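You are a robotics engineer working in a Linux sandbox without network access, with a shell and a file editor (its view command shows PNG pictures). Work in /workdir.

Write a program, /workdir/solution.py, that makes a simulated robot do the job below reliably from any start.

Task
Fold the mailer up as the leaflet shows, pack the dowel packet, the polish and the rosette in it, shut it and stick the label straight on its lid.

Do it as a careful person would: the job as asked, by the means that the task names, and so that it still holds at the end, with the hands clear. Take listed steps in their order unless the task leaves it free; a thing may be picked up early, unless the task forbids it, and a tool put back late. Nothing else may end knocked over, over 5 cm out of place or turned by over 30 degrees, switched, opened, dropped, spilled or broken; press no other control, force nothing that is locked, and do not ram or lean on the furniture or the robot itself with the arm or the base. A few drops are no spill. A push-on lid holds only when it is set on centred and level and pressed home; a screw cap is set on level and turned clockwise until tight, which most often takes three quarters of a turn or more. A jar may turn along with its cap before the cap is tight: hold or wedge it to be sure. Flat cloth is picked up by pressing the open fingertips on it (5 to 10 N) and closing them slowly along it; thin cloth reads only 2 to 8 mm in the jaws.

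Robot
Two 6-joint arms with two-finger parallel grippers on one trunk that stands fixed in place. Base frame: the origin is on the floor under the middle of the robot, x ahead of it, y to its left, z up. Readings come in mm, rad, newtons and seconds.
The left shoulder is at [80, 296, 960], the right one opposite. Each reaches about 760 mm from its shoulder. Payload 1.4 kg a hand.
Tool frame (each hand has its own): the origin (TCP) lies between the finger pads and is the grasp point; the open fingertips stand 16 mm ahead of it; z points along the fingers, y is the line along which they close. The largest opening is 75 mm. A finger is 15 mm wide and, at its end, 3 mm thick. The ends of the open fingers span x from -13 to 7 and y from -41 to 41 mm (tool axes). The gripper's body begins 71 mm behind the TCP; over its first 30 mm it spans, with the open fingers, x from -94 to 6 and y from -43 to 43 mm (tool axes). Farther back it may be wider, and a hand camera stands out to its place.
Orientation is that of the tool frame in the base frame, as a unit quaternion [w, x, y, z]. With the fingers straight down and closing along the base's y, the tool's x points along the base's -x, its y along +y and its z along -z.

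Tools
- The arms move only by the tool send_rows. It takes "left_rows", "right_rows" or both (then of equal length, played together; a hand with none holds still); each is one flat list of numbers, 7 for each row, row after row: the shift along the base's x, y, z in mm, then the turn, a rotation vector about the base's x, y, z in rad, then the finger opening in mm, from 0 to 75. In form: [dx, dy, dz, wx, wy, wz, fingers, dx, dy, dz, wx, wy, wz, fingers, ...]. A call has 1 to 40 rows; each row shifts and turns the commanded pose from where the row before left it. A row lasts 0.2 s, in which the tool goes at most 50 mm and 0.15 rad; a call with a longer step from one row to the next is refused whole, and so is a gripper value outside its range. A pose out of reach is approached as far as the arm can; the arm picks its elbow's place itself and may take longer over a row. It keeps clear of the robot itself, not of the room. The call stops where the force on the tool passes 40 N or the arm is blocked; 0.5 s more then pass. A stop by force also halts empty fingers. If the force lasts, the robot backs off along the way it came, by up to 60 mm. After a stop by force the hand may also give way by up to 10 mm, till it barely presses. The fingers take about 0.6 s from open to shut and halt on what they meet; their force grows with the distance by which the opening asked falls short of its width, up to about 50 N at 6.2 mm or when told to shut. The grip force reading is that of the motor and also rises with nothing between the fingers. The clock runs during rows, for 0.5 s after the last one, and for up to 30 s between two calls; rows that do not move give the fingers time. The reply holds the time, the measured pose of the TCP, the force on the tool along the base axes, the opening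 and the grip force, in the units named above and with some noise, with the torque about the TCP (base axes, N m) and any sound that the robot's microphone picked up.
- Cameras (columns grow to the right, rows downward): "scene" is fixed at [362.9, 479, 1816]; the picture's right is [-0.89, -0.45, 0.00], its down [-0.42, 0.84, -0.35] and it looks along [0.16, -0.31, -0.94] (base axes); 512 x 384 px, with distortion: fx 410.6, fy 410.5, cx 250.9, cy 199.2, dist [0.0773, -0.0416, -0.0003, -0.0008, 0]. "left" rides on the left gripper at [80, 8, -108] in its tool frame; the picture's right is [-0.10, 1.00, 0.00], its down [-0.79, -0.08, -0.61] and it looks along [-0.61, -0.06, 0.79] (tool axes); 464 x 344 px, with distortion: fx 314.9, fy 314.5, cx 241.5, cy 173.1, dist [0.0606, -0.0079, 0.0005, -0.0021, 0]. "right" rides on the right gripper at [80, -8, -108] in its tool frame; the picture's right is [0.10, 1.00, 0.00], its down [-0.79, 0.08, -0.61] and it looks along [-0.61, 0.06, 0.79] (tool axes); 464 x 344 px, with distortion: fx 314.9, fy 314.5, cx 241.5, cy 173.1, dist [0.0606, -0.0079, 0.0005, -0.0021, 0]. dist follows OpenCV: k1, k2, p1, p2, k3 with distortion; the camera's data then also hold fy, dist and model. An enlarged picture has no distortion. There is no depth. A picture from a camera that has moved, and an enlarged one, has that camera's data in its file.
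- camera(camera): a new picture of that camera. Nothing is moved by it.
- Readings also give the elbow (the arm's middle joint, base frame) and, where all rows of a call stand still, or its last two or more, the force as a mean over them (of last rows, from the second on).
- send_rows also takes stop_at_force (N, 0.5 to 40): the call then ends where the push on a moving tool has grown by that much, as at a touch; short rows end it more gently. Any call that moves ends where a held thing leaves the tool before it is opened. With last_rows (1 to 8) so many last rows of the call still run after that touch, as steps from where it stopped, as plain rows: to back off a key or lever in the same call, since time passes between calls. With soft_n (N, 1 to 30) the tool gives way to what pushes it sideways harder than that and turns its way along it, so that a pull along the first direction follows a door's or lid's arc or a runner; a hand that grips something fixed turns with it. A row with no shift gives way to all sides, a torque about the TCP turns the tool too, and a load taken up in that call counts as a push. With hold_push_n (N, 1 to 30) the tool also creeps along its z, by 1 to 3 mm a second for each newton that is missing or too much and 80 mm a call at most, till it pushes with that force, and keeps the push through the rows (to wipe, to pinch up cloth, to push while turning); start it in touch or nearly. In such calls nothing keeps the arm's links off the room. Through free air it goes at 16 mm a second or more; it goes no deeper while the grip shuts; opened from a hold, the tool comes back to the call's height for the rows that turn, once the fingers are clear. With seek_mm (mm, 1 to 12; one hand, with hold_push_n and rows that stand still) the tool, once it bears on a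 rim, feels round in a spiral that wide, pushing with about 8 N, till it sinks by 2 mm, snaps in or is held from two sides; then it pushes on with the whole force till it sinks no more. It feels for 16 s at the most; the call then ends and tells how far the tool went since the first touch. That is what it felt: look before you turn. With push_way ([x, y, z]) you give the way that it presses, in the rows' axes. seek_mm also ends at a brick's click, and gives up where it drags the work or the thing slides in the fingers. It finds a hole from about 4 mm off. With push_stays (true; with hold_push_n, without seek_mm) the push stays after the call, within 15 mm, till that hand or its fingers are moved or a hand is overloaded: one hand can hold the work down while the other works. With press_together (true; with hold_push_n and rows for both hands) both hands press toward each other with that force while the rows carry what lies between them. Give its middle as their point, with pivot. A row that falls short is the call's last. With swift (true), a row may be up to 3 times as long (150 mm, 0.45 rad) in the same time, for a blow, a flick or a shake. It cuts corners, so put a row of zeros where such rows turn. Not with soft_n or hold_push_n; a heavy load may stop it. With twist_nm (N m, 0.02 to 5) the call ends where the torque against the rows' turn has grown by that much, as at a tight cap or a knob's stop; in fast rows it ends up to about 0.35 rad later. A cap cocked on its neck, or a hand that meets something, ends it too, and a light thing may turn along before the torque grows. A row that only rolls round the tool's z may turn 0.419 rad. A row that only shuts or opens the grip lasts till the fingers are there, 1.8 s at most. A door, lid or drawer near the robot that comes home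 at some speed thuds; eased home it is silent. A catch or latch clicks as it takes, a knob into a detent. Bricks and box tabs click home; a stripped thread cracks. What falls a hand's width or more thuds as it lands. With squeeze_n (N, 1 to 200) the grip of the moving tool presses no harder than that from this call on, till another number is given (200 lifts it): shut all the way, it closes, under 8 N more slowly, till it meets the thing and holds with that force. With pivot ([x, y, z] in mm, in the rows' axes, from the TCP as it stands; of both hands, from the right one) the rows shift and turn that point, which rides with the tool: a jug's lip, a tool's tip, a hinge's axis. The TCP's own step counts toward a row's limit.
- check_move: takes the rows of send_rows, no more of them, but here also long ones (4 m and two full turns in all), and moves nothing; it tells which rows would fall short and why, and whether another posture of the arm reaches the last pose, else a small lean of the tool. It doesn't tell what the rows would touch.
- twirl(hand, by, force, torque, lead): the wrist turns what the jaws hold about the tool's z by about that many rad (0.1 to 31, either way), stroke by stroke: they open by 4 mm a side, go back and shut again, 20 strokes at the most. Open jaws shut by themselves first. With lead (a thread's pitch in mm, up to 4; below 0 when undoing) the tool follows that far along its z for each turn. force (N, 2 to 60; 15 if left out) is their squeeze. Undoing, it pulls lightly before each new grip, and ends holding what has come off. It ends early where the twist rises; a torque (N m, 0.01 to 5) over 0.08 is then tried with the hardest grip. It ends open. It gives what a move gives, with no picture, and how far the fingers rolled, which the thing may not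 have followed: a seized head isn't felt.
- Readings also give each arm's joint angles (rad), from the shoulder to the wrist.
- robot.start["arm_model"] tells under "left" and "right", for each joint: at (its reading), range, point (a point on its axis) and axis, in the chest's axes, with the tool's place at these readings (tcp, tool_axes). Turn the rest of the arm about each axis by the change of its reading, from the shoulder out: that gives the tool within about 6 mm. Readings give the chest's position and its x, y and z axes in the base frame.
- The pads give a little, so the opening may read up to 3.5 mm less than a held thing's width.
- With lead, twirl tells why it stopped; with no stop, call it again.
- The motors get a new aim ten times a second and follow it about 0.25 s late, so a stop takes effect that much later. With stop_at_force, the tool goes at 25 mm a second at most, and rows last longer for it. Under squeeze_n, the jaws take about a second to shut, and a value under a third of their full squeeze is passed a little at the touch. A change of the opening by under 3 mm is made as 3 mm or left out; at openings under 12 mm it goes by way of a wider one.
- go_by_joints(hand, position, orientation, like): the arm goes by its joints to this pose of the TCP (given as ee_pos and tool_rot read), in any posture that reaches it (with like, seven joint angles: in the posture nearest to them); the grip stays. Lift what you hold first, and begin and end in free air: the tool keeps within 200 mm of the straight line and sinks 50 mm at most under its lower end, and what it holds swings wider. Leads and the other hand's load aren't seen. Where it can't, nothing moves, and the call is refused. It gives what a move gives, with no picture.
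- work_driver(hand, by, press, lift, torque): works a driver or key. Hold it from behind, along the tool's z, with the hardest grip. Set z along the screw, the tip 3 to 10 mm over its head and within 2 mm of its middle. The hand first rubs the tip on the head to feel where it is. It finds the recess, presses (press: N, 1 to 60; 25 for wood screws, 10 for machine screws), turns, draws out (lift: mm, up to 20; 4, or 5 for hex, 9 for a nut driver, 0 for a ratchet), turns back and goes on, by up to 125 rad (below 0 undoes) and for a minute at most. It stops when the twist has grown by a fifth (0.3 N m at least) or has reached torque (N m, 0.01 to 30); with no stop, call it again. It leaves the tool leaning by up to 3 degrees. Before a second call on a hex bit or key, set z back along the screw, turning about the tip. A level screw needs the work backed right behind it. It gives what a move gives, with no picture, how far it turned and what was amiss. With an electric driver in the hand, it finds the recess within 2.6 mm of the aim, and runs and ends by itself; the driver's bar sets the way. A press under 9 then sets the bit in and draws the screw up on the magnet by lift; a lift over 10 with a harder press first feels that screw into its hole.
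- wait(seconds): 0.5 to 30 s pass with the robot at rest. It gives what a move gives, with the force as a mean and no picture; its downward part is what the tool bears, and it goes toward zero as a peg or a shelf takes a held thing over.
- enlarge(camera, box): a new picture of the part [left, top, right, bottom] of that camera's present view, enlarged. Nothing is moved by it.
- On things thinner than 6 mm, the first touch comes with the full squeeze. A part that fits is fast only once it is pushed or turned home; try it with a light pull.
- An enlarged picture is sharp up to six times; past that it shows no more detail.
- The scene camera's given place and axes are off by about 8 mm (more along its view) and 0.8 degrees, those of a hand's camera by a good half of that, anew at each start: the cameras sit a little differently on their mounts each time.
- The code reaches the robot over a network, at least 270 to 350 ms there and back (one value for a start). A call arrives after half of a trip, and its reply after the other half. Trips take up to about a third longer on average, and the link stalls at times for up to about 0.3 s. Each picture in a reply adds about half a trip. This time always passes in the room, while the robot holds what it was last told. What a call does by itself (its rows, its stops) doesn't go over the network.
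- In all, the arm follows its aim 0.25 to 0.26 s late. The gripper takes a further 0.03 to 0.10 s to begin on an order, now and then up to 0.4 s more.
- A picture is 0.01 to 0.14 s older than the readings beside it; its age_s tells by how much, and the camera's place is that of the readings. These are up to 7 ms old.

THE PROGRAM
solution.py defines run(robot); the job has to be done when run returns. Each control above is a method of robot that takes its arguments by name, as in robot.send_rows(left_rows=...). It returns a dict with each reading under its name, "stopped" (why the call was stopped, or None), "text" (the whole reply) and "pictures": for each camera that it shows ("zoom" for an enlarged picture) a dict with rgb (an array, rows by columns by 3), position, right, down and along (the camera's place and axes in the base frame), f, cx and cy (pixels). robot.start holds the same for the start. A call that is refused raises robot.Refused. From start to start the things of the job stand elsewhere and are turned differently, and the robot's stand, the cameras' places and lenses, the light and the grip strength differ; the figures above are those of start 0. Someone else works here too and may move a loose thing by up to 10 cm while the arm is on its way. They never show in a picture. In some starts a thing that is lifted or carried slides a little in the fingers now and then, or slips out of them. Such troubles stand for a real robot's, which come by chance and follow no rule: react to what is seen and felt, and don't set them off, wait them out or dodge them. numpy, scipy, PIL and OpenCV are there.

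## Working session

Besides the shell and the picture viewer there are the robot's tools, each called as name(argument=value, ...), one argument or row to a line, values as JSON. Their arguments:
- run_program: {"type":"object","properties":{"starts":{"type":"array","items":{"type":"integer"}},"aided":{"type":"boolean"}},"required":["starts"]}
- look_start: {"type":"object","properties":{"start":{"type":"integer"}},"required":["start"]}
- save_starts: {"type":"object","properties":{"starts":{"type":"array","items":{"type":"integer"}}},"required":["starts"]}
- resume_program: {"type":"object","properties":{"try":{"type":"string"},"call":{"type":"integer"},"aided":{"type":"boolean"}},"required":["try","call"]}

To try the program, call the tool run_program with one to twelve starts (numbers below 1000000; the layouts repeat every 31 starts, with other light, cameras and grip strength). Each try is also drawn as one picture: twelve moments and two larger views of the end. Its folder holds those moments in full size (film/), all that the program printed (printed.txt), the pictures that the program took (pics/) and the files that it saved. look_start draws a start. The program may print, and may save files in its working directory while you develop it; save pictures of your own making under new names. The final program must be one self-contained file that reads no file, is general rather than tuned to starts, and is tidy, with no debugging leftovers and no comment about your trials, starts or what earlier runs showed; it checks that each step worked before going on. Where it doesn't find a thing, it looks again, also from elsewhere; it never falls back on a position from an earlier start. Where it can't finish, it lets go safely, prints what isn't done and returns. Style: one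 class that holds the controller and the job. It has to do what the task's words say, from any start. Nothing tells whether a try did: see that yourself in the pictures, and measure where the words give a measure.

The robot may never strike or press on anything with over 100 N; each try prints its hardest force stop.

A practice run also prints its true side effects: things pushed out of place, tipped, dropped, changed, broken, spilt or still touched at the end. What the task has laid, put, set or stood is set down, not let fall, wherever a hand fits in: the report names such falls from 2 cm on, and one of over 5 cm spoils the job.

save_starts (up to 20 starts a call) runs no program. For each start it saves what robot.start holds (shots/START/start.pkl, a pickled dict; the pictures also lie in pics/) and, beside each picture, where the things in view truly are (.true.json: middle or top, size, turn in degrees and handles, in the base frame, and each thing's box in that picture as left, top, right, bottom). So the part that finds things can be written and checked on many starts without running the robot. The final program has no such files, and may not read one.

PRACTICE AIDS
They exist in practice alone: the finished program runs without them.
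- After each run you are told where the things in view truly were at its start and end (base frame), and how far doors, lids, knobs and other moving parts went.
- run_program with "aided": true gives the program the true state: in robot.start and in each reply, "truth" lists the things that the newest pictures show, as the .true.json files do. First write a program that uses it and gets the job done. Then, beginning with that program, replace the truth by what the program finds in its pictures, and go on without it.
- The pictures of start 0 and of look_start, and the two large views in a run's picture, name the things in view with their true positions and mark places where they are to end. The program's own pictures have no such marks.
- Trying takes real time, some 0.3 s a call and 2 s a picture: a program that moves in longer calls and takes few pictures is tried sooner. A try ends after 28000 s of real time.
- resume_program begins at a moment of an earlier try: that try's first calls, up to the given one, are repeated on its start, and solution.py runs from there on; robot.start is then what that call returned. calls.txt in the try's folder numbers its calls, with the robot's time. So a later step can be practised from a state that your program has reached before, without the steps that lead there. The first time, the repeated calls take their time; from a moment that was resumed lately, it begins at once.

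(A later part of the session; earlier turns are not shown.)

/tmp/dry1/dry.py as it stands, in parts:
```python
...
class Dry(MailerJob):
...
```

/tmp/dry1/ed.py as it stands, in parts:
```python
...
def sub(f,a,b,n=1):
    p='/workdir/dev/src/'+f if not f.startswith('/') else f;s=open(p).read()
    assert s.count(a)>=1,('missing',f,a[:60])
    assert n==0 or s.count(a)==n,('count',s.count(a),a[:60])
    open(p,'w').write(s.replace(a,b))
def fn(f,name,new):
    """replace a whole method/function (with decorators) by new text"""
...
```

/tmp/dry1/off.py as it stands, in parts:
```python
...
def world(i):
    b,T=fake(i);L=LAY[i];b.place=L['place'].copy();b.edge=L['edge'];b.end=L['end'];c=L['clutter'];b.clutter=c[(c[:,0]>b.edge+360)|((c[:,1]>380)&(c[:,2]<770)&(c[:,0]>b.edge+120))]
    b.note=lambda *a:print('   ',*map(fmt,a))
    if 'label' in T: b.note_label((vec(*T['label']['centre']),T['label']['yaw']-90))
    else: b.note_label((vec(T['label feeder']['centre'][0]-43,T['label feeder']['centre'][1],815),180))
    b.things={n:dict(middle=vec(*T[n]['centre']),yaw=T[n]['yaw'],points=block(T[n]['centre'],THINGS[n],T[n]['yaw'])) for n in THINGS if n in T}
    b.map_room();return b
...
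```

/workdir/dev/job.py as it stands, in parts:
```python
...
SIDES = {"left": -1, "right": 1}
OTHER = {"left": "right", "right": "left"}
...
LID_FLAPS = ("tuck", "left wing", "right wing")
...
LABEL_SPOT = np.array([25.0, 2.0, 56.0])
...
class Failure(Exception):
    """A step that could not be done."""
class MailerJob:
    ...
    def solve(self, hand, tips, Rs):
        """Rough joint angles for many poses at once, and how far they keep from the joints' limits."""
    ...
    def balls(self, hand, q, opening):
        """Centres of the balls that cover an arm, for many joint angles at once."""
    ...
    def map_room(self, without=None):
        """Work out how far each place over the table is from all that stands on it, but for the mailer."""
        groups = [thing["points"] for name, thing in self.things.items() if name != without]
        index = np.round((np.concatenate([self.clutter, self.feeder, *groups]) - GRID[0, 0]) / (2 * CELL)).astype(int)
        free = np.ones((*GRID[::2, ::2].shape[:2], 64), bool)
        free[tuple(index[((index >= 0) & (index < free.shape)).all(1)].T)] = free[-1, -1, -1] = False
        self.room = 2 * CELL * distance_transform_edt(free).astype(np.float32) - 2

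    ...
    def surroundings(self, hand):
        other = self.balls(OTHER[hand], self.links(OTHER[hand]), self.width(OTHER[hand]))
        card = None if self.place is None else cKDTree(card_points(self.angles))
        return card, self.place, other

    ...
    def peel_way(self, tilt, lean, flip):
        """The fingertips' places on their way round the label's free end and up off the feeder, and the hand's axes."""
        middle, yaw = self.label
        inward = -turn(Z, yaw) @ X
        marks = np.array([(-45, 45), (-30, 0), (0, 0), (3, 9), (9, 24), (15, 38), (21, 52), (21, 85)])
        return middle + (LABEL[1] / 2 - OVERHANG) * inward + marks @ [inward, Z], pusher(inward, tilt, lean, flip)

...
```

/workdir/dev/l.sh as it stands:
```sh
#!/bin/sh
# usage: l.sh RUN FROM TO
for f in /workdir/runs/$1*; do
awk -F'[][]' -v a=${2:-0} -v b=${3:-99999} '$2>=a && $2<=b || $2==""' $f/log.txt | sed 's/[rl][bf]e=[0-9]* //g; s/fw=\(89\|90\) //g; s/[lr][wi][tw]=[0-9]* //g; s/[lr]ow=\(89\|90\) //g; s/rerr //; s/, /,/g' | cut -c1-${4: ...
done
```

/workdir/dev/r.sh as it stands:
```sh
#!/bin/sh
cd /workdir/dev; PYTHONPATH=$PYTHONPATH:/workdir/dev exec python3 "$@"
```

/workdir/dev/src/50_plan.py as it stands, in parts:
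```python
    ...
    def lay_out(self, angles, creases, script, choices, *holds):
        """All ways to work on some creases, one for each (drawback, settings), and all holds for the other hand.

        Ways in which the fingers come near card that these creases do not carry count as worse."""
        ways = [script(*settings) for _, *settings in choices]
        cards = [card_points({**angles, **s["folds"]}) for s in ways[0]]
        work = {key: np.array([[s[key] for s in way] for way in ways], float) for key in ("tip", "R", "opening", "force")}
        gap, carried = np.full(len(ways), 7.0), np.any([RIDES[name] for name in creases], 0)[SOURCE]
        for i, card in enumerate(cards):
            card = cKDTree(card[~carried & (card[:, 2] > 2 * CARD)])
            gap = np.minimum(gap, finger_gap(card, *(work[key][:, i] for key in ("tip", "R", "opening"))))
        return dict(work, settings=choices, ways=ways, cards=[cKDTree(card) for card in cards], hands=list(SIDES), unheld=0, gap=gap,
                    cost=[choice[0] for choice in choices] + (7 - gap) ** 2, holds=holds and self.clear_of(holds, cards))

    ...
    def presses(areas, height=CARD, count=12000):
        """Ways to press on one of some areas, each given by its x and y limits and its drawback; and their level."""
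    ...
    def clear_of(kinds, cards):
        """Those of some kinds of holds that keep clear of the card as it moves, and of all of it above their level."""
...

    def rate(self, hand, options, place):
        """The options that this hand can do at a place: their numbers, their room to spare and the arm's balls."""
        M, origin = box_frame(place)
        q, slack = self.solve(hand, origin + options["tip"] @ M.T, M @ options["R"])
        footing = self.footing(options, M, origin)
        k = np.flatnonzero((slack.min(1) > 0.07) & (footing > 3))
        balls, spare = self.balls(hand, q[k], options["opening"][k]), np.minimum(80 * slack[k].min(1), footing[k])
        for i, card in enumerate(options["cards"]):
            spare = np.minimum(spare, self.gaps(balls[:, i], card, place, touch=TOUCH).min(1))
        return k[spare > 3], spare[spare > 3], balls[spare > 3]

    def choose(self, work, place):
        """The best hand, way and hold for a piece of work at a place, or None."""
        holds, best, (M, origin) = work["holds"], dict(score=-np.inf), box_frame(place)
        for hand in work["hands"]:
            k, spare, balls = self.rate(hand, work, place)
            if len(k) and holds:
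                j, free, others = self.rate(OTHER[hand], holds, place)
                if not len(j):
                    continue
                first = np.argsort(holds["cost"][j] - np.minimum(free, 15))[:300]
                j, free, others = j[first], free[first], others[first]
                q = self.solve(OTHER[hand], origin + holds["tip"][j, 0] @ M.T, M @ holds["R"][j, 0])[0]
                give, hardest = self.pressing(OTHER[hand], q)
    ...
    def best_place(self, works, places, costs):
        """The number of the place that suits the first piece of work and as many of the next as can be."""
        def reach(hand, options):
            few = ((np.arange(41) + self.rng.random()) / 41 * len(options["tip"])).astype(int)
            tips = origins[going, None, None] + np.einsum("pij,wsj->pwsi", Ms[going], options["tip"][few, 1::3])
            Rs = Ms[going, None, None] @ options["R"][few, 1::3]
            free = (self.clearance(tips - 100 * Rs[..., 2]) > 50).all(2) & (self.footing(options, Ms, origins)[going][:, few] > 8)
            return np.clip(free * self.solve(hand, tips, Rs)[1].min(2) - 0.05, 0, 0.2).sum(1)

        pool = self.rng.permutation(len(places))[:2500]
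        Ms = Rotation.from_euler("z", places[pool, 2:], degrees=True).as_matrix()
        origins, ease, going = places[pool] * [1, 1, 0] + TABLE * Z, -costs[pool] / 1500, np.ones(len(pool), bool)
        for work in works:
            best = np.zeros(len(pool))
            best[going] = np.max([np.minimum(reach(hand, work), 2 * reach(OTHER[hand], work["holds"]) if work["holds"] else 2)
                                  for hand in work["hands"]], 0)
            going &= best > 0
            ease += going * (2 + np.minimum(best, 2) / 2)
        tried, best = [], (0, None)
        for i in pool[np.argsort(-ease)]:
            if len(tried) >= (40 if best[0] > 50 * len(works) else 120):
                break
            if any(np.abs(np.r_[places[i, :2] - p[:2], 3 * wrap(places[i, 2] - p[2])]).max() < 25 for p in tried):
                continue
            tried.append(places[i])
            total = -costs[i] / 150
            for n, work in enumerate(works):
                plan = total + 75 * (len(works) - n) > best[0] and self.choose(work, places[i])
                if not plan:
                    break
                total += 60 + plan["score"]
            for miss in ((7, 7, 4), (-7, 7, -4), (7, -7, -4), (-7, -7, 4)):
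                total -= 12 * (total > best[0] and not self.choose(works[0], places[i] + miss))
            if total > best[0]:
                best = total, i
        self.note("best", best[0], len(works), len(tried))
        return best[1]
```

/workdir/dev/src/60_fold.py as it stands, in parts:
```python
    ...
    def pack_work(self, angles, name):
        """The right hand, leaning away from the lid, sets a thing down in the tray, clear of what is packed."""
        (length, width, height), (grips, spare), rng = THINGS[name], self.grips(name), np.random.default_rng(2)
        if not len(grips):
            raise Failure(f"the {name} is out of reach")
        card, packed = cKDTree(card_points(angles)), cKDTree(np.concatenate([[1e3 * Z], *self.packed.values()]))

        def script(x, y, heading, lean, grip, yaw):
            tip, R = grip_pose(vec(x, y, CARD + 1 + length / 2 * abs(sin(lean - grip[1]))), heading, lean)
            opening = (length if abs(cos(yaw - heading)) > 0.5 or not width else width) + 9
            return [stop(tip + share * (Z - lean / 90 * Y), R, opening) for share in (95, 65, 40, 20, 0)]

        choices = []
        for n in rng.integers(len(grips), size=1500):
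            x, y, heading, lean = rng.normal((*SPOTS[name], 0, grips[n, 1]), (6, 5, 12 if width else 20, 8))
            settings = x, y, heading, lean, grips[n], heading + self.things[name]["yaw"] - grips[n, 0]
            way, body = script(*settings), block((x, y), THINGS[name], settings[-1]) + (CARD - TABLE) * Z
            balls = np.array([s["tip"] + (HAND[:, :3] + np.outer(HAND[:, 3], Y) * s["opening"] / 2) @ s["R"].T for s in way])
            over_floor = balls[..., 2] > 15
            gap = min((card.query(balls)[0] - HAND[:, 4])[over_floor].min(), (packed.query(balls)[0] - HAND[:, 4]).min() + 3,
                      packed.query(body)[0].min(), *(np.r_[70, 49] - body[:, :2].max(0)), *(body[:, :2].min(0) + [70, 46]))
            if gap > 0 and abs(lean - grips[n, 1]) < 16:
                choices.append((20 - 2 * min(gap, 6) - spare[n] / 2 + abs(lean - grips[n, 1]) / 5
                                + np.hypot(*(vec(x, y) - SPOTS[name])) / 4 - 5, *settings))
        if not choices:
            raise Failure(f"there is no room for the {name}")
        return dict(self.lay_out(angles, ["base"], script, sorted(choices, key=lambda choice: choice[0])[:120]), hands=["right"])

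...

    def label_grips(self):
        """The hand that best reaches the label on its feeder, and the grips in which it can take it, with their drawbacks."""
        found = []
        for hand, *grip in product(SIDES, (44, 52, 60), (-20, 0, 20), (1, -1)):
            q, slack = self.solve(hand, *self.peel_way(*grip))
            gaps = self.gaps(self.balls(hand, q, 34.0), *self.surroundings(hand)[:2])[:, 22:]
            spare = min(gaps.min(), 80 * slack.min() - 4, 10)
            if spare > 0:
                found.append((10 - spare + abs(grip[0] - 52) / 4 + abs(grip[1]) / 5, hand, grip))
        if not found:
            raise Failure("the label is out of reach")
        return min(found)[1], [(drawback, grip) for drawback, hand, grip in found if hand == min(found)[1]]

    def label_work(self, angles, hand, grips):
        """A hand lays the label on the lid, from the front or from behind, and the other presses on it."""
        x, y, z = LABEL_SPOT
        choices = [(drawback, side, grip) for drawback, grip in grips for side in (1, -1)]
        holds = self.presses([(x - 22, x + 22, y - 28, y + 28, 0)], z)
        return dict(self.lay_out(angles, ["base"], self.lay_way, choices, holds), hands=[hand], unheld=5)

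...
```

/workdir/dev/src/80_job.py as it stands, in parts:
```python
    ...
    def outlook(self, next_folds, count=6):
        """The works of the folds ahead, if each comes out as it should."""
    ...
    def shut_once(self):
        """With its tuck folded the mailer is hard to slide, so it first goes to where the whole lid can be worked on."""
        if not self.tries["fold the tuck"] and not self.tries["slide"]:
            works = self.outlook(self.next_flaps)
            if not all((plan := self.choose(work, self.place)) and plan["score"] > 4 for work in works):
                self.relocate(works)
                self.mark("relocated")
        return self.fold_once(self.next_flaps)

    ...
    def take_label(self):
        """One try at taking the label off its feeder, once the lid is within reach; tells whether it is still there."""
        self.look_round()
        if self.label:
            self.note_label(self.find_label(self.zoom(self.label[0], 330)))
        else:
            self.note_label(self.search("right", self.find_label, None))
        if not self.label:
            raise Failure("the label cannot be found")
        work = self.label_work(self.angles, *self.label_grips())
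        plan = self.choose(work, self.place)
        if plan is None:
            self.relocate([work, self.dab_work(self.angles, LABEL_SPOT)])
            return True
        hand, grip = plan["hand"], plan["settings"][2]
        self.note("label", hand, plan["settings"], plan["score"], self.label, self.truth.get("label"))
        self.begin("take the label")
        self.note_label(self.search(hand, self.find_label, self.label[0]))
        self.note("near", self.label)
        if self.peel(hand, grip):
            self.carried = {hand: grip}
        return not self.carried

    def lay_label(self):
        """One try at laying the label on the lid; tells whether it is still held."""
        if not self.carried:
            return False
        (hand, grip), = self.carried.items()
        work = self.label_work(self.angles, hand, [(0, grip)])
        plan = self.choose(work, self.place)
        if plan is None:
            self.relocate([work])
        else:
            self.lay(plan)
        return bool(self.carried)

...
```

```bash
cd /workdir/dev; cat > /tmp/m.py <<'E'
from dry import *
for n in range(31):
    b=Dry(world(n));b.place=None;b.things={};b.map_room();out=[]
    for hand in SIDES:
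        found=[]
        for grip in product((44, 52, 60), (-35,-20, 0, 20,35), (1, -1)):
            q, slack = b.solve(hand, *b.peel_way(*grip))
            gaps = b.gaps(b.balls(hand, q, 34.0))[:, 22:]
            spare = min(gaps.min(), 80 * slack.min() - 4, 10)
            if spare>0: found.append((round(10 - spare + abs(grip[0] - 52) / 4 + abs(grip[1]) / 5),grip))
        out.append(f"{hand[0]} {len(found)} {min(found) if found else ''} leans {sorted({g[1] for _,g in found})}")
    print(n,b.label[0][:2].round(),round(b.label[1]),*out,sep='  ')
E
time ./r.sh /tmp/m.py
```

```text
0  [571.  46.]  -210  l 30 (0, (52, 0, -1)) leans [-35, -20, 0, 20, 35]  r 5 (6, (60, 20, -1)) leans [20, 35]
1  [530.  -8.]  -160  l 8 (2, (60, 0, 1)) leans [-35, -20, 0]  r 27 (0, (52, 0, -1)) leans [-35, -20, 0, 20, 35]
2  [ 596. -130.]  -165  l 3 (7, (52, -35, 1)) leans [-35]  r 30 (0, (52, 0, -1)) leans [-35, -20, 0, 20, 35]
3  [520.  20.]  -205  l 30 (0, (52, 0, -1)) leans [-35, -20, 0, 20, 35]  r 6 (4, (52, 20, -1)) leans [20, 35]
4  [ 533. -146.]  -162  l 3 (7, (52, -35, 1)) leans [-35]  r 30 (0, (52, 0, -1)) leans [-35, -20, 0, 20, 35]
5  [ 546. -169.]  -174  l 4 (6, (60, -20, 1)) leans [-35, -20]  r 27 (0, (52, 0, -1)) leans [-35, -20, 0, 20, 35]
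6  [646. -66.]  -166  l 5 (7, (52, -35, 1)) leans [-35, -20]  r 28 (0, (52, 0, -1)) leans [-35, -20, 0, 20, 35]
7  [571.  14.]  -213  l 30 (0, (52, 0, -1)) leans [-35, -20, 0, 20, 35]  r 6 (4, (52, 20, -1)) leans [20, 35]
8  [ 565. -171.]  -176  l 5 (7, (52, -35, 1)) leans [-35, -20]  r 27 (0, (52, 0, -1)) leans [-35, -20, 0, 20, 35]
9  [675. -72.]  -210  l 6 (2, (60, 0, -1)) leans [-35, -20, 0, 20, 35]  r 5 (4, (52, 20, -1)) leans [20, 35]
10  [412.  25.]  -183  l 17 (0, (52, 0, 1)) leans [-35, -20, 0, 20, 35]  r 12 (0, (52, 0, -1)) leans [-20, 0, 20, 35]
11  [ 375. -181.]  -188  l 2 (11, (44, -35, 1)) leans [-35, -20]  r 8 (0, (52, 0, -1)) leans [-35, -20, 0, 20]
12  [590. -43.]  -156  l 5 (4, (52, -20, 1)) leans [-35, -20]  r 30 (0, (52, 0, -1)) leans [-35, -20, 0, 20, 35]
13  [689.  54.]  -182  l 19 (0, (52, 0, -1)) leans [-35, -20, 0, 20]  r 8 (6, (60, 20, 1)) leans [0, 20, 35]
14  [643.  60.]  -157  l 7 (4, (52, -20, 1)) leans [-35, -20]  r 17 (0, (52, 0, -1)) leans [-35, -20, 0, 20, 35]
15  [596. -12.]  -188  l 19 (0, (52, 0, 1)) leans [-35, -20, 0, 20]  r 13 (0, (52, 0, -1)) leans [0, 20, 35]
16  [ 340. -133.]  -152  l 0  leans []  r 5 (6, (44, 20, 1)) leans [20, 35]
17  [745. -17.]  -148  l 0  leans []  r 0  leans []
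18  [ 477. -132.]  -167  l 6 (4, (52, -20, 1)) leans [-35, -20]  r 27 (0, (52, 0, -1)) leans [-35, -20, 0, 20, 35]
19  [528. -49.]  -218  l 30 (0, (52, 0, -1)) leans [-35, -20, 0, 20, 35]  r 6 (4, (52, 20, -1)) leans [20, 35]
20  [ 587. -159.]  -149  l 0  leans []  r 26 (0, (52, 0, -1)) leans [-35, -20, 0, 20, 35]
21  [624. -73.]  -171  l 6 (5, (52, -20, 1)) leans [-35, -20]  r 25 (0, (52, 0, -1)) leans [-35, -20, 0, 20, 35]
22  [ 562. -177.]  -189  l 10 (6, (52, -20, 1)) leans [-35, -20]  r 23 (0, (52, 0, -1)) leans [-35, -20, 0, 20, 35]
23  [542. -36.]  -196  l 22 (0, (52, 0, -1)) leans [-35, -20, 0, 20]  r 10 (0, (52, 0, -1)) leans [0, 20, 35]
24  [727. -40.]  -165  l 1 (13, (60, -35, -1)) leans [-35]  r 6 (2, (60, 0, -1)) leans [-20, 0, 20, 35]
25  [558.  12.]  -212  l 30 (0, (52, 0, -1)) leans [-35, -20, 0, 20, 35]  r 6 (4, (52, 20, -1)) leans [20, 35]
26  [ 576. -131.]  -150  l 1 (10, (60, -35, 1)) leans [-35]  r 27 (0, (52, 0, -1)) leans [-35, -20, 0, 20, 35]
27  [497.  44.]  -154  l 9 (0, (52, 0, 1)) leans [-35, -20, 0]  r 27 (0, (52, 0, -1)) leans [-35, -20, 0, 20, 35]
28  [633.  67.]  -153  l 6 (4, (52, -20, 1)) leans [-35, -20]  r 18 (0, (52, 0, -1)) leans [-35, -20, 0, 20, 35]
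29  [503.  -4.]  -196  l 24 (0, (52, 0, -1)) leans [-35, -20, 0, 20, 35]  r 9 (0, (52, 0, -1)) leans [0, 20, 35]
30  [577.  14.]  -179  l 17 (0, (52, 0, 1)) leans [-35, -20, 0, 20]  r 16 (0, (52, 0, -1)) leans [0, 20, 35]
real	0m7.845s
user	0m7.300s
sys	0m0.741s
```

```bash
cd /workdir/dev; cat > /tmp/p1.py <<'E'
from ed import *
fn('60_fold.py','label_grips','''    def label_grips(self):
        """The grips in which a hand can take the label off its feeder: their drawbacks, their hands and their settings."""
        found = []
        for hand in SIDES:
            around = self.surroundings(hand)[:2]
            for grip in product((44, 52, 60, 68, 76), (-32, -20, -10, 0, 10, 20, 32), (1, -1)):
                q, slack = self.solve(hand, *self.peel_way(*grip))
                spare = min(self.gaps(self.balls(hand, q, 34.0), *around)[:, 22:].min(), 80 * slack.min() - 4, 10)
                if spare > 0:
                    found.append((10 - spare + abs(grip[0] - 52) / 4 + grip[1] ** 2 / 100, hand, grip))
        return found
''')
fn('60_fold.py','label_work','''    def label_work(self, angles, grips):
        """A hand lays the label on the lid, from the front or from behind, and the other presses on it."""
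        if not grips:
            raise Failure("the label is out of reach")
        x, y, z = LABEL_SPOT
        choices = [(drawback, side, grip) for drawback, _, grip in grips for side in (1, -1)]
        hands = {hand: np.repeat([grip[1] == hand for grip in grips], 2) for _, hand, _ in grips}
        holds = self.presses([(x - 22, x + 22, y - 28, y + 28, 0)], z)
        return dict(self.lay_out(angles, ["base"], self.lay_way, choices, holds), hands=hands, unheld=5)
''')
sub('60_fold.py','''hands=["right"])''','''hands={"right": True})''')
sub('50_plan.py','''hands=list(SIDES), unheld=0, gap=gap,
                    cost=[choice[0] for choice in choices] + (7 - gap) ** 2, holds=holds and self.clear_of(holds, cards))''','''hands=dict.fromkeys(SIDES, True),
                    cost=[choice[0] for choice in choices] + (7 - gap) ** 2, holds=holds and self.clear_of(holds, cards),
                    unheld=0, weight=1, gap=gap)''')
sub('50_plan.py','''    def rate(self, hand, options, place):''','''    def rate(self, hand, options, place, allowed=True):''')
sub('50_plan.py','''(slack.min(1) > 0.07) & (footing > 3))''','''(slack.min(1) > 0.07) & (footing > 3) & allowed)''')
sub('50_plan.py','''        for hand in work["hands"]:
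            k, spare, balls = self.rate(hand, work, place)''','''        for hand, allowed in work["hands"].items():
            k, spare, balls = self.rate(hand, work, place, allowed)''')
sub('50_plan.py','''        def reach(hand, options):
            few = ((np.arange(41) + self.rng.random()) / 41 * len(options["tip"])).astype(int)
''','''        def reach(hand, options, allowed=True):
            few = np.flatnonzero(np.broadcast_to(allowed, len(options["tip"])))
            few = few[((np.arange(41) + self.rng.random()) / 41 * len(few)).astype(int)]
''')
sub('50_plan.py','''            best[going] = np.max([np.minimum(reach(hand, work), 2 * reach(OTHER[hand], work["holds"]) if work["holds"] else 2)
                                  for hand in work["hands"]], 0)
            going &= best > 0
            ease += going * (2 + np.minimum(best, 2) / 2)
        tried, best = [], (0, None)
        for i in pool[np.argsort(-ease)]:
            if len(tried) >= (40 if best[0] > 50 * len(works) else 120):''','''            for hand, allowed in work["hands"].items():
                held = 2 * reach(OTHER[hand], work["holds"]) if work["holds"] else 2
                best[going] = np.maximum(best[going], np.minimum(reach(hand, work, allowed), held))
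            going &= best > 0
            ease += work["weight"] * going * (2 + np.minimum(best, 2) / 2)
        tried, best, weights = [], (0, None), [work["weight"] for work in works]
        for i in pool[np.argsort(-ease)]:
            if len(tried) >= (40 if best[0] > 50 * sum(weights) else 120):''')
sub('50_plan.py','''total + 75 * (len(works) - n) > best[0]''','''total + 75 * sum(weights[n:]) > best[0]''')
sub('50_plan.py','''                total += 60 + plan["score"]''','''                total += weights[n] * (60 + plan["score"])''')
sub('80_job.py','''self.label_work(self.angles, *self.label_grips())''','''self.label_work(self.angles, self.label_grips())''')
sub('80_job.py','''self.label_work(self.angles, hand, [(0, grip)])''','''self.label_work(self.angles, [(0, hand, grip)])''')
sub('80_job.py','''            works = self.outlook(self.next_flaps)
            if not all((plan := self.choose(work, self.place)) and plan["score"] > 4 for work in works):''','''            works = self.outlook(self.next_flaps)
            if grips := self.label and self.label_grips():
                shut = {**self.angles, **dict.fromkeys(("back wall", "lid", *LID_FLAPS), 90)}
                works.append(dict(self.label_work(shut, grips), weight=0.12))
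            if not all((plan := self.choose(work, self.place)) and plan["score"] > 4 for work in works):''')
E
python3 /tmp/p1.py; sh build.sh; sh bgdry.sh 4 29 30 17 16 10 27 7 12 19 23 28 0 1; ./l.sh 091_start2 60 200 220 | grep -v "^ *$" | head -90
```

```text
[64] hold r tipM [-68.5,-13.1,-4.3] err [-9.5,2.9,-8.2] 2.0 F [-0.4,0.7,18.8] g 0.0
[66] refine left [-0.0,2.4,-0.5] 60.0 62
[69] touch l tipM [-0.5,-103.0,-0.8] err [-0.6,2.0,-0.8] 0.6 F [0.1,0.2,9.8] g 0.0
[70] spread l tipM [1.1,-101.8,-1.9] err [1.1,3.2,-1.1] 0.7 F [-0.5,-1.7,9.0] g 13.3
[72] [9] plan [0.  0.5 2.9] extra [0. 0. 0.] l tipM [-0.9,-105.2,4.7] err [-0.9,-1.7,-1.0] 0.4 F [0.7,-3.9,-2.5] g 13.3
[73] [18] plan [0.  0.9 2.8] extra [0.1 0.2 0.3] l tipM [-0.6,-104.8,9.0] err [-0.6,-3.0,-4.2] 0.4 F [1.2,-4.4,-4.0] g 13.3
[74] [27] plan [0.  1.3 2.6] extra [-0.   0.8  1.4] l tipM [-0.4,-103.8,13.2] err [-0.4,-4.6,-7.1] 0.6 F [1.1,-5.6,-5.8] g 13.3
[75] [36] plan [0.  1.7 2.4] extra [-0.2  1.5  2.6] l tipM [0.6,-101.8,17.9] err [0.6,-6.4,-8.9] 1.0 F [2.1,-6.6,-7.7] g 13.3
[76] [45] plan [0.  2.1 2.1] extra [-0.4  1.5  2.6] l tipM [2.8,-96.9,25.6] err [2.8,-6.3,-7.2] 1.3 F [3.1,-7.2,-7.7] g 13.3
[77] [45] plan [0.  2.1 2.1] extra [-0.5  1.5  2.5] l tipM [2.5,-96.2,25.9] err [2.5,-5.5,-6.8] 1.1 F [1.6,-7.0,-8.3] g 13.3
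[79] peek low=1 lw=0 fw=23 row=0 | in ([445.0,181.0,745.0],33.0)
[84] MARK done t 224.0
[87] match 1 98.7 655.9 ['front wall','tuck']
[90] match 2 91.8 1018.8 []
[90] seen [438.3,181.4,32.5] fw=8 | true low=1 lw=0 fw=9 (([445.0,181.0,743.0],33.0),([448.0,178.0,741.0],33.0)) 0.8
[90] MARK lift the front wall t 245.4
[90] fold raise the front wall 13.3
[90] plan right (1.5,75,(45,45),-15,1) 13.3 [-48.7,-5.0,3.3] [0.0,-0.0,-1.0] [0.1,1.0,0.0] 36.0 15.0
[94] refine left [-1.1,1.9,-0.7] 60.0 63
[97] hold l tipM [-47.3,-2.7,1.2] err [1.4,2.3,-2.1] 0.5 F [0.7,0.5,17.2] g 36.0
[99] refine right [1.0,0.4,0.9] 74.3 77
[102] [8] plan [0.  0.  0.1] extra [0. 0. 0.] r tipM [-76.6,-100.6,3.3] err [-1.6,-7.6,-0.5] 0.9 F [1.2,-3.6,0.1] g 0.0
[103] [16] plan [0.  0.4 1.3] extra [ 0.7  1.4 -0.6] r tipM [-75.8,-100.6,4.6] err [-0.8,-7.2,0.8] 1.0 F [-3.0,-4.9,-0.9] g 0.0
[104] [26] plan [0.  1.3 2.7] extra [ 1.2  2.5 -1.2] r tipM [-75.2,-99.5,6.1] err [-0.2,-7.5,-2.0] 0.9 F [-2.8,-7.4,-1.5] g 0.0
[105] [37] plan [0.  1.9 2.5] extra [ 1.1  2.6 -1. ] r tipM [-75.2,-96.3,15.7] err [-0.2,-8.5,-2.9] 0.6 F [-0.4,-8.3,-2.2] g 0.0
[106] [49] plan [0.  2.4 2.1] extra [ 1.   2.7 -0.8] r tipM [-75.0,-93.2,20.6] err [-0.0,-11.7,-6.8] 0.5 F [0.1,-9.2,-2.2] g 0.0
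[107] [49] plan [0.  2.4 2.1] extra [ 0.9  2.9 -0.3] r tipM [-74.9,-91.0,24.9] err [0.1,-9.5,-2.5] 0.6 F [-1.5,-7.9,-1.5] g 0.0
[108] [62] plan [0.  2.8 1.5] extra [ 0.8  2.9 -0.4] r tipM [-74.7,-75.6,38.1] err [0.3,-1.6,4.2] 0.2 F [1.9,-5.7,-1.7] g 0.0
[109] [75] plan [0.  3.1 0.9] extra [ 1.   2.7 -0.9] r tipM [-73.9,-70.9,34.9] err [1.1,-5.0,-3.3] 0.8 F [2.0,-7.0,-0.4] g 0.0
[110] [88] plan [0.  3.2 0.1] extra [ 0.8  2.9 -0.6] r tipM [-73.4,-57.9,38.5] err [1.6,-1.1,-2.0] 0.9 F [1.4,-5.8,-2.0] g 0.0
[111] peek low=0 lw=0 fw=79 | in ([445.0,181.0,743.0],33.0)
[114] MARK done t 316.8
[116] match 1 97.1 650.3 ['tuck']
[118] match 2 86.0 999.4 []
[118] seen [438.1,181.8,32.5] fw=42 | true low=0 lw=0 (([445.0,181.0,743.0],33.0),([447.0,178.0,742.0],33.0)) 1.3
[118] MARK raise the front wall t 329.9
[118] fold lift the lid 11.8
[118] plan left (0.0,27,5,0,-1) 11.8 [28.1,-11.1,7.9] [0.4,0.6,-0.7] [-0.8,0.6,0.0] 36.0 15.7
[122] refine right [1.1,1.6,-0.5] 92.0 105
[127] NOT SETTLED right 7.0
[128] STOPPED stopped in row 10 (right hand): the arm was blocked (hand on something outside); the commanded pose is now the measured one
[129] FAILURE the right hand cannot hold the mailer down ['fold_once','carry_out','take_hold']
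[132] match 1 95.8 649.8 ['tuck']
[134] match 2 85.9 1012.2 []
[134] seen [437.7,181.7,32.4] fw=42 | true low=0 lw=0 (([445.0,181.0,743.0],32.0),([447.0,178.0,742.0],32.0)) 1.1
[134] fold lift the lid 11.5
[134] plan left (3.0,-27,14,-12,-1) 11.5 [-24.0,-9.1,6.4] [0.4,0.2,-0.9] [-0.4,0.9,-0.0] 36.0 16.1
[138] refine right [-0.8,0.6,0.4] 123.9 156
[141] hold r tipM [-31.3,-11.3,-1.7] err [-7.3,-2.1,-8.1] 1.8 F [1.1,0.0,20.3] g 36.0
[143] refine left [-1.0,1.7,0.4] 71.0 82
[147] touch l tipM [-21.9,225.6,3.6] err [5.1,2.9,-6.6] 1.9 F [-0.2,-0.2,1.7] g 70.1
[148] loaded l tipM [-23.2,215.6,6.0] err [3.8,-2.2,2.4] 1.1 F [-0.0,6.5,5.4] g 70.4
[149] up l tipM [-25.9,171.7,126.4] err [1.1,0.8,-5.8] 0.7 F [0.2,3.5,-0.5] g 70.1
[150] peek low=0 lw=0 bw=21 l=21 fw=40 t=4 | in ([445.0,181.0,743.0],33.0)
[153] MARK done t 448.4
[156] match 1 78.6 582.7 ['lid','back wall']
[158] match 2 73.8 315.8 []
[158] seen [438.6,182.1,32.4] fw=44 bw=-7 l=14 | true low=0 lw=0 bw=5 l=5 t=0 (([445.0,182.0,747.0],33.0),([447.0,178.0,746.0],33.0)) 4.4
[158] MARK lift the lid t 468.7
[158] fold raise the back wall -0.7
[158] plan left (2.0,52,(35,0),0,-1) -0.7 [-138.2,-36.3,8.3] [0.2,0.7,-0.7] [-1.0,0.1,-0.2] 0.0 15.0
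[161] refine right [2.4,0.2,-4.2] 114.3 234
[163] hold r tipM [-147.1,-39.7,-0.3] err [-8.9,-3.4,-8.6] 2.3 F [0.1,-0.6,18.6] g 0.0
[165] refine left [-1.4,-0.3,-0.5] 75.6 173
[167] [0,14,-7] plan [ 0. -0.  0.] extra [0. 0. 0.] l tipM [51.2,241.3,1.3] err [-0.8,0.8,-1.0] 0.1 F [1.2,1.0,-0.8] g 0.0
[168] [2,23,1] plan [ 0.  -0.2  0.3] extra [ 0.1 -0.1  0.2] l tipM [51.5,232.7,42.1] err [-0.5,-0.5,-1.9] 0.5 F [0.1,0.7,-0.8] g 0.0
[169] [3,31,11] plan [ 0.  -0.5  0.5] extra [0.1 0.3 0.8] l tipM [54.5,210.0,94.7] err [2.5,1.2,-0.8] 0.5 F [1.8,1.1,-1.8] g 0.0
[170] [3,31,22] plan [ 0.  -0.6  0.4] extra [-0.2  0.1  1. ] l tipM [56.7,187.2,126.0] err [4.7,1.3,0.9] 0.8 F [0.9,2.7,-0.8] g 0.0
[171] [3,31,33] plan [ 0.  -0.7  0.3] extra [-0.7 -0.2  0.7] l tipM [56.5,157.2,152.4] err [4.5,1.0,1.9] 0.8 F [2.0,3.3,1.0] g 0.0
[172] [3,31,46] plan [ 0.  -0.7  0.1] extra [-1.1 -0.6  0.1] l tipM [52.3,120.2,171.4] err [0.3,-1.2,1.9] 0.6 F [1.3,1.5,0.3] g 0.0
[173] [3,31,58] plan [ 0.  -0.7 -0. ] extra [-1.1 -0.5 -0.2] l tipM [49.1,80.5,180.6] err [-2.9,-1.5,-0.2] 1.0 F [-1.1,1.3,0.0] g 0.0
[174] [3,31,72] plan [ 0.  -0.7 -0.2] extra [-0.8 -0.2 -0.1] l tipM [48.2,39.4,182.1] err [-3.8,-0.5,-0.8] 1.1 F [-1.3,2.7,0.8] g 0.0
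[175] [1,30,85] plan [ 0.  -0.7 -0.4] extra [-0.4 -0.   0.1] l tipM [52.6,10.8,159.9] err [0.6,-0.6,5.1] 0.9 F [-2.0,3.6,1.7] g 0.0
[176] [28,99] plan [ 0.  -0.8 -0.6] extra [-0.4 -0.3 -1. ] l tipM [60.4,-2.8,115.3] err [8.4,-1.7,-1.1] 1.8 F [0.4,2.6,2.8] g 0.0
[177] [24,113] plan [ 0.  -0.9 -1. ] extra [-1.3 -0.1 -0.5] l tipM [55.2,-2.6,83.9] err [3.2,-3.1,3.6] 1.3 F [-0.2,3.6,2.9] g 0.0
[178] [22,128] plan [ 0.  -0.8 -1.4] extra [-1.5  0.1 -1.2] l tipM [48.7,-3.0,64.1] err [-3.3,0.3,5.4] 0.7 F [-2.2,4.2,5.3] g 0.0
[179] [22,143] plan [ 0.  -0.4 -1.6] extra [-1.1 -0.1 -2.4] l tipM [45.4,-6.4,36.6] err [-6.6,9.8,-5.8] 2.9 F [-2.1,3.8,3.8] g 0.0
[180] [22,143] plan [ 0.  -0.4 -1.6] extra [-0.7 -0.9 -1.5] l tipM [42.2,-8.7,34.4] err [-9.8,7.5,-8.0] 3.2 F [-0.6,2.8,4.3] g 0.0
[181] [22,158] plan [ 0.  -0.  -1.6] extra [ 0.2 -1.3 -0.1] l tipM [62.5,-24.0,24.3] err [10.5,0.5,1.3] 1.7 F [-0.0,4.4,2.5] g 0.0
[182] [22,158] plan [ 0.  -0.  -1.6] extra [-0.9 -1.6 -0.3] l tipM [62.6,-24.8,24.0] err [10.6,-0.3,1.0] 1.9 F [1.0,3.9,3.5] g 0.0
[183] peek low=0 lw=0 bw=6 l=101 t=0 | in ([503.0,92.0,743.0],-7.0)
[186] MARK done t 552.1
[191] match 1 65.9 405.5 ['back wall','right wing']
[193] match 2 72.9 747.2 []
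[193] seen [492.1,93.0,-7.1] fw=40 bw=41 l=24 t=22 rbe=-10 lw=47 rw=118 | true low=0 lw=0 bw=11 l=64 t=0 (([503.0,92.0,743.0],-7.0),([502.0,89.0,742.0],-7.0)) 7.5
[193] MARK raise the back wall t 571.8
[193] fold raise the back wall 7.3
[193] plan left (1.5,0,(45,45),15,-1) 7.3 [-177.6,-2.8,4.2] [0.1,-0.1,-1.0] [-0.5,-0.9,0.0] 36.0 15.0
[197] refine right [1.4,1.7,0.2] 61.3 73
[199] hold r tipM [-178.5,-3.8,0.4] err [-1.0,-1.0,-3.8] 0.9 F [-1.4,-0.3,17.5] g 36.0
```

```bash
cd /workdir/dev; ./l.sh 091_start1 130 300 200 | grep -v "match\|MARK done\|refine" | head -60; echo ======; ./l.sh 091_start13 140 200 200 | grep -v "match\|MARK done\|refine" | head -50
```

```text
[130] seen [451.9,213.0,4.1] fw=12 | true row=0 fw=11 low=0 (([439.0,222.0,743.0],4.0),([440.0,218.0,742.0],4.0)) 0.7
[130] MARK raise the front wall t 387.7
[130] fold raise the front wall 5.6
[130] plan right (3.5,75,(35,0),-15,1) 5.6 [-33.9,-30.8,5.2] [-0.1,-0.6,-0.8] [-0.2,0.8,-0.5] 0.0 15.3
[135] hold l tipM [-36.2,-30.3,2.1] err [-2.3,0.5,-3.1] 0.9 F [-0.2,-0.2,19.3] g 0.0
[140] [12] plan [0.  0.  0.1] extra [0. 0. 0.] r tipM [-75.1,-101.9,2.0] err [-0.1,-7.2,-1.9] 1.5 F [-2.0,-4.1,2.8] g 0.0
[141] [19] plan [0.  0.4 1.1] extra [ 0.3  1.5 -0.9] r tipM [-74.8,-101.2,3.3] err [0.2,-6.6,-0.6] 1.4 F [-2.2,-5.1,0.4] g 0.0
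[142] [29] plan [0.  1.3 2.3] extra [ 0.5  2.5 -1.6] r tipM [-75.1,-100.3,4.5] err [-0.1,-7.5,-3.5] 1.4 F [-1.5,-7.3,-0.2] g 0.0
[143] [39] plan [0.  2.  2.5] extra [ 0.5  2.6 -1.4] r tipM [-75.2,-98.2,11.0] err [-0.2,-9.7,-7.4] 1.6 F [-0.8,-7.7,-2.3] g 0.0
[144] [39] plan [0.  2.  2.5] extra [ 0.3  2.8 -1. ] r tipM [-75.7,-97.8,11.6] err [-0.7,-9.4,-6.8] 1.6 F [-1.6,-8.6,-0.5] g 0.0
[145] [51] plan [0.  2.5 2. ] extra [ 0.2  2.9 -0.7] r tipM [-76.0,-94.6,17.6] err [-1.0,-12.1,-9.2] 2.4 F [-1.3,-7.8,-1.8] g 0.0
[146] [51] plan [0.  2.5 2. ] extra [ 0.2  3.  -0.3] r tipM [-75.8,-94.3,18.2] err [-0.8,-11.7,-8.6] 2.4 F [-1.6,-9.2,-1.1] g 0.0
[147] [63] plan [0.  2.8 1.5] extra [ 0.1  3.  -0.1] r tipM [-75.4,-66.9,43.0] err [-0.4,8.4,9.6] 1.9 F [-1.3,-4.4,0.0] g 0.0
[148] [63] plan [0.  2.8 1.5] extra [ 0.5  2.7 -1.3] r tipM [-77.4,-62.5,45.4] err [-2.4,12.8,12.0] 2.4 F [0.2,-2.7,-4.4] g 0.0
[149] peek row=0 fw=71 low=0 | in ([440.0,223.0,743.0],4.0)
[156] seen [452.1,213.8,3.6] fw=40 t=18 | true row=0 fw=37 low=0 (([440.0,223.0,743.0],4.0),([440.0,219.0,741.0],4.0)) 1.4
[156] MARK raise the front wall t 468.7
[156] fold raise the back wall -4.3
[156] plan left (1.5,-52,(45,45),15,-1) -4.3 [-186.6,-31.8,7.5] [-0.1,0.6,-0.8] [-1.0,-0.2,-0.0] 0.0 15.0
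[162] hold r tipM [-184.9,-39.0,1.3] err [1.7,-7.2,-6.3] 1.8 F [0.1,-1.3,17.9] g 0.0
[166] [19,0,0] plan [ 0. -0.  0.] extra [0. 0. 0.] l tipM [-52.2,248.4,2.1] err [-0.2,7.5,-1.8] 1.0 F [-0.1,3.4,0.0] g 0.0
[167] [21,6,7] plan [ 0.  -0.2  0.3] extra [ 0.3 -1.2 -0.1] l tipM [-53.3,228.3,41.9] err [-1.3,-6.4,-0.7] 1.5 F [0.2,0.6,-0.4] g 0.0
[168] [24,11,17] plan [ 0.  -0.6  0.4] extra [ 0.2 -0.   0.4] l tipM [-52.4,212.8,88.1] err [-0.4,-3.3,1.4] 1.0 F [0.8,1.7,-0.2] g 0.0
[169] [24,11,27] plan [ 0.  -0.6  0.3] extra [0.2 0.5 0.4] l tipM [-52.5,195.2,115.3] err [-0.5,-1.9,-0.3] 0.8 F [1.1,2.1,0.2] g 0.0
[170] [24,11,38] plan [ 0.  -0.7  0.2] extra [0.1 0.8 0.6] l tipM [-51.4,171.6,142.2] err [0.6,-0.3,0.5] 0.4 F [1.5,2.0,-0.6] g 0.0
[171] [24,11,50] plan [ 0.  -0.7  0.1] extra [0.  0.9 0.5] l tipM [-51.5,141.1,163.2] err [0.5,0.5,-0.3] 0.2 F [1.4,1.9,-0.2] g 0.0
[172] [24,11,62] plan [ 0.  -0.7 -0.1] extra [-0.   0.8  0.6] l tipM [-52.0,104.8,177.5] err [0.0,0.7,-1.1] 0.3 F [1.7,1.4,0.2] g 0.0
[173] [24,11,75] plan [ 0.  -0.7 -0.2] extra [-0.1  0.8  0.8] l tipM [-52.5,63.4,186.4] err [-0.5,-0.7,1.0] 0.6 F [0.9,2.3,-0.4] g 0.0
[174] [19,10,88] plan [ 0.  -0.8 -0.4] extra [0.  0.8 0.6] l tipM [-52.1,40.8,158.3] err [-0.1,-0.1,0.9] 0.3 F [-0.3,0.6,1.2] g 0.0
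[175] [9,102] plan [ 0.  -1.  -0.4] extra [0.1 0.7 0.3] l tipM [-52.1,19.2,121.8] err [-0.1,-0.8,0.7] 0.5 F [-0.4,0.9,0.2] g 0.0
[176] [6,115] plan [ 0.  -1.2 -0.7] extra [0.1 0.8 0.3] l tipM [-53.2,11.7,83.6] err [-1.2,-0.3,-0.2] 0.5 F [-0.3,0.5,0.8] g 0.0
[177] [5,129] plan [ 0.  -1.2 -1.1] extra [0.3 0.9 0.2] l tipM [-52.5,1.6,62.4] err [-0.5,0.1,-1.7] 0.4 F [0.9,-0.1,1.8] g 0.0
[178] [5,144] plan [ 0.  -0.8 -1.4] extra [0.2 1.1 0.7] l tipM [-52.7,-10.4,48.3] err [-0.7,1.7,-1.9] 0.4 F [0.4,-0.2,0.0] g 0.0
[179] [5,158] plan [ 0.  -0.5 -1.6] extra [0.2 0.8 1. ] l tipM [-51.8,-20.7,30.7] err [0.2,1.6,-2.2] 0.6 F [1.2,0.6,0.9] g 0.0
[180] peek row=0 fw=37 bw=0 lw=0 | in ([441.0,217.0,743.0],2.0)
[188] seen [453.7,208.1,1.8] fw=40 t=19 | true rw=0 lw=0 (([441.0,218.0,743.0],2.0),([441.0,214.0,742.0],2.0)) 1.7
[188] MARK raise the back wall t 564.4
[188] fold raise the back wall -4.1
[188] plan left (3.5,-52,(45,45),35,-1) -4.1 [-186.6,-31.8,7.5] [-0.1,0.6,-0.8] [-1.0,-0.2,-0.0] 0.0 15.0
[194] hold r tipM [-184.7,-38.7,1.5] err [1.9,-6.8,-6.1] 1.7 F [-0.5,-1.1,17.4] g 0.0
[198] [19,0,0] plan [ 0. -0.  0.] extra [0. 0. 0.] l tipM [-50.7,242.9,4.8] err [1.3,2.2,-0.6] 0.6 F [1.3,1.7,-1.0] g 0.0
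[199] [22,6,7] plan [ 0.  -0.2  0.3] extra [-0.2 -0.2  0.2] l tipM [-53.3,231.3,41.2] err [-1.3,-3.3,-1.1] 1.0 F [-0.0,2.2,-0.5] g 0.0
[200] [24,11,16] plan [ 0.  -0.6  0.4] extra [-0.3  0.3  0.5] l tipM [-51.9,215.0,87.2] err [0.1,-1.8,1.5] 0.7 F [1.3,2.1,-1.7] g 0.0
[201] [24,11,27] plan [ 0.  -0.6  0.3] extra [-0.3  0.5  0.3] l tipM [-51.6,196.4,116.1] err [0.4,-1.7,1.4] 0.9 F [1.2,1.9,-0.2] g 0.0
[202] [24,11,38] plan [ 0.  -0.7  0.2] extra [-0.4  0.8  0.1] l tipM [-52.2,172.1,141.4] err [-0.2,-1.3,0.4] 0.8 F [0.6,1.6,-0.3] g 0.0
[203] [24,11,50] plan [ 0.  -0.7  0.1] extra [-0.4  1.   0.1] l tipM [-52.6,142.2,162.3] err [-0.6,-0.2,-0.7] 0.4 F [1.3,2.7,0.0] g 0.0
[204] [24,11,62] plan [ 0.  -0.7 -0.1] extra [-0.4  1.   0.2] l tipM [-52.5,105.8,178.3] err [-0.5,-0.5,-0.3] 0.4 F [1.5,1.5,0.4] g 0.0
[205] [24,11,75] plan [ 0.  -0.7 -0.2] extra [-0.4  1.1  0.3] l tipM [-53.0,66.3,185.6] err [-1.0,0.2,-0.8] 0.5 F [0.8,1.4,-0.9] g 0.0
[206] [20,10,88] plan [ 0.  -0.8 -0.4] extra [-0.2  1.   0.3] l tipM [-52.7,43.5,157.3] err [-0.7,0.6,-1.4] 0.3 F [0.3,-0.1,1.5] g 0.0
[207] [9,102] plan [ 0.  -1.  -0.4] extra [-0.1  0.9  0.5] l tipM [-53.1,21.1,122.4] err [-1.1,-0.9,0.3] 0.4 F [0.9,0.6,0.2] g 0.0
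[208] [6,115] plan [ 0.  -1.2 -0.7] extra [0.1 0.8 0.3] l tipM [-54.4,13.1,83.7] err [-2.4,-0.8,-1.5] 0.5 F [0.1,1.3,0.4] g 0.0
[209] [5,129] plan [ 0.  -1.2 -1.1] extra [0.3 0.9 0.4] l tipM [-53.3,3.8,64.2] err [-1.3,0.6,-1.6] 0.5 F [0.2,1.6,1.5] g 0.0
[210] [5,144] plan [ 0.  -0.8 -1.4] extra [0.4 0.8 0.6] l tipM [-52.9,-9.5,50.2] err [-0.9,1.6,-1.8] 0.5 F [0.4,0.9,1.2] g 0.0
[211] [5,158] plan [ 0.  -0.5 -1.6] extra [0.6 0.5 0.7] l tipM [-51.7,-20.0,33.0] err [0.3,1.6,-1.8] 0.5 F [-0.1,1.5,0.8] g 0.0
[212] peek fw=37 bw=0 lw=0 | in ([442.0,215.0,743.0],1.0)
[220] seen [454.5,205.6,0.9] fw=40 t=18 | true rw=0 lw=0 (([442.0,215.0,743.0],1.0),([442.0,211.0,742.0],1.0)) 1.6
[220] MARK raise the back wall t 658.4
[220] fold raise the back wall -2.6
[220] plan left (3.5,-52,(45,45),35,-1) -2.6 [-186.6,-31.8,7.5] [-0.1,0.6,-0.8] [-1.0,-0.2,-0.0] 0.0 15.0
[226] hold r tipM [-183.8,-37.6,1.9] err [2.8,-5.7,-5.7] 1.5 F [0.8,-0.6,18.0] g 0.0
======
[140] peek low=0 bw=0 l=0 | in ([462.0,197.0,743.0],31.0)
[147] seen [470.0,194.9,31.5] fw=49 | true low=0 lw=0 bw=0 l=0 (([462.0,198.0,743.0],31.0),([464.0,194.0,742.0],31.0)) 0.7
[147] MARK raise the front wall t 454.8
[147] fold lift the lid 11.9
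[147] plan left (0.0,-27,5,0,-1) 11.9 [-20.6,-6.4,7.0] [0.5,0.2,-0.8] [-0.4,0.9,0.0] 62.0 16.7
[156] STOPPED stopped in row 11 (right hand): the arm was blocked (hand on something outside); the commanded pose is now the measured one
[157] FAILURE the right hand cannot hold the mailer down ['fold_once','carry_out','take_hold']
[160] seen [469.6,194.3,31.3] fw=48 | true lw=0 (([462.0,197.0,743.0],31.0),([464.0,193.0,742.0],31.0)) 0.5
[160] fold lift the lid 11.7
[160] plan left (1.5,-27,5,-12,-1) 11.7 [-20.6,-6.4,7.0] [0.5,0.2,-0.8] [-0.4,0.9,0.0] 62.0 16.7
[165] STOPPED stopped in row 10 (right hand): the arm was blocked (hand on something outside); the commanded pose is now the measured one
[166] FAILURE the right hand cannot hold the mailer down ['fold_once','carry_out','take_hold']
[169] seen [469.1,193.9,31.2] fw=49 | true lw=0 (([462.0,196.0,743.0],31.0),([464.0,193.0,742.0],31.0)) 1.0
[169] fold lift the lid 12.1
[169] plan left (0.0,27,5,0,-1) 12.1 [-5.7,2.9,7.6] [0.6,0.1,-0.7] [-0.2,1.0,0.0] 62.0 21.2
[174] STOPPED stopped in row 11 (right hand): the arm was blocked (hand on something outside); the commanded pose is now the measured one
[175] FAILURE the right hand cannot hold the mailer down ['fold_once','carry_out','take_hold']
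[180] seen [468.7,193.2,31.1] fw=49 | true low=0 lw=0 (([461.0,196.0,743.0],31.0),([463.0,192.0,742.0],31.0)) 0.5
[180] fold lift the lid 14.2
[180] plan left (0.0,-27,5,0,-1) 14.2 [-20.6,-6.4,7.0] [0.5,0.2,-0.8] [-0.4,0.9,0.0] 62.0 16.7
[186] STOPPED stopped in row 10 (right hand): the arm was blocked (hand on something outside); the commanded pose is now the measured one
[187] FAILURE the right hand cannot hold the mailer down ['fold_once','carry_out','take_hold']
[192] seen [468.1,192.7,31.0] fw=49 | true low=0 lw=0 (([461.0,195.0,743.0],31.0),([463.0,192.0,741.0],31.0)) 0.5
[192] fold lift the lid 15.2
[192] Traceback (most recent call last):
  File "/workdir/dev/wrap.py",line 82,in go_on
    s.persist(step);s.mark('STEP '+name)
    ~~~~~~~~~^^^^^^
  File "/workdir/dev/job.py",line 2595,in persist
    if not step():
           ~~~~^^
  File "/workdir/dev/job.py",line 2451,in fold_once
    self.begin(name)
    ~~~~~~~~~~^^^^^^
  File "/workdir/dev/wrap.py",line 88,in begin
                                          ^^^^^^^^^^^^^^^^^^^^^^^^^^^^^^^^^
TimeoutError: tries lift the lid
```

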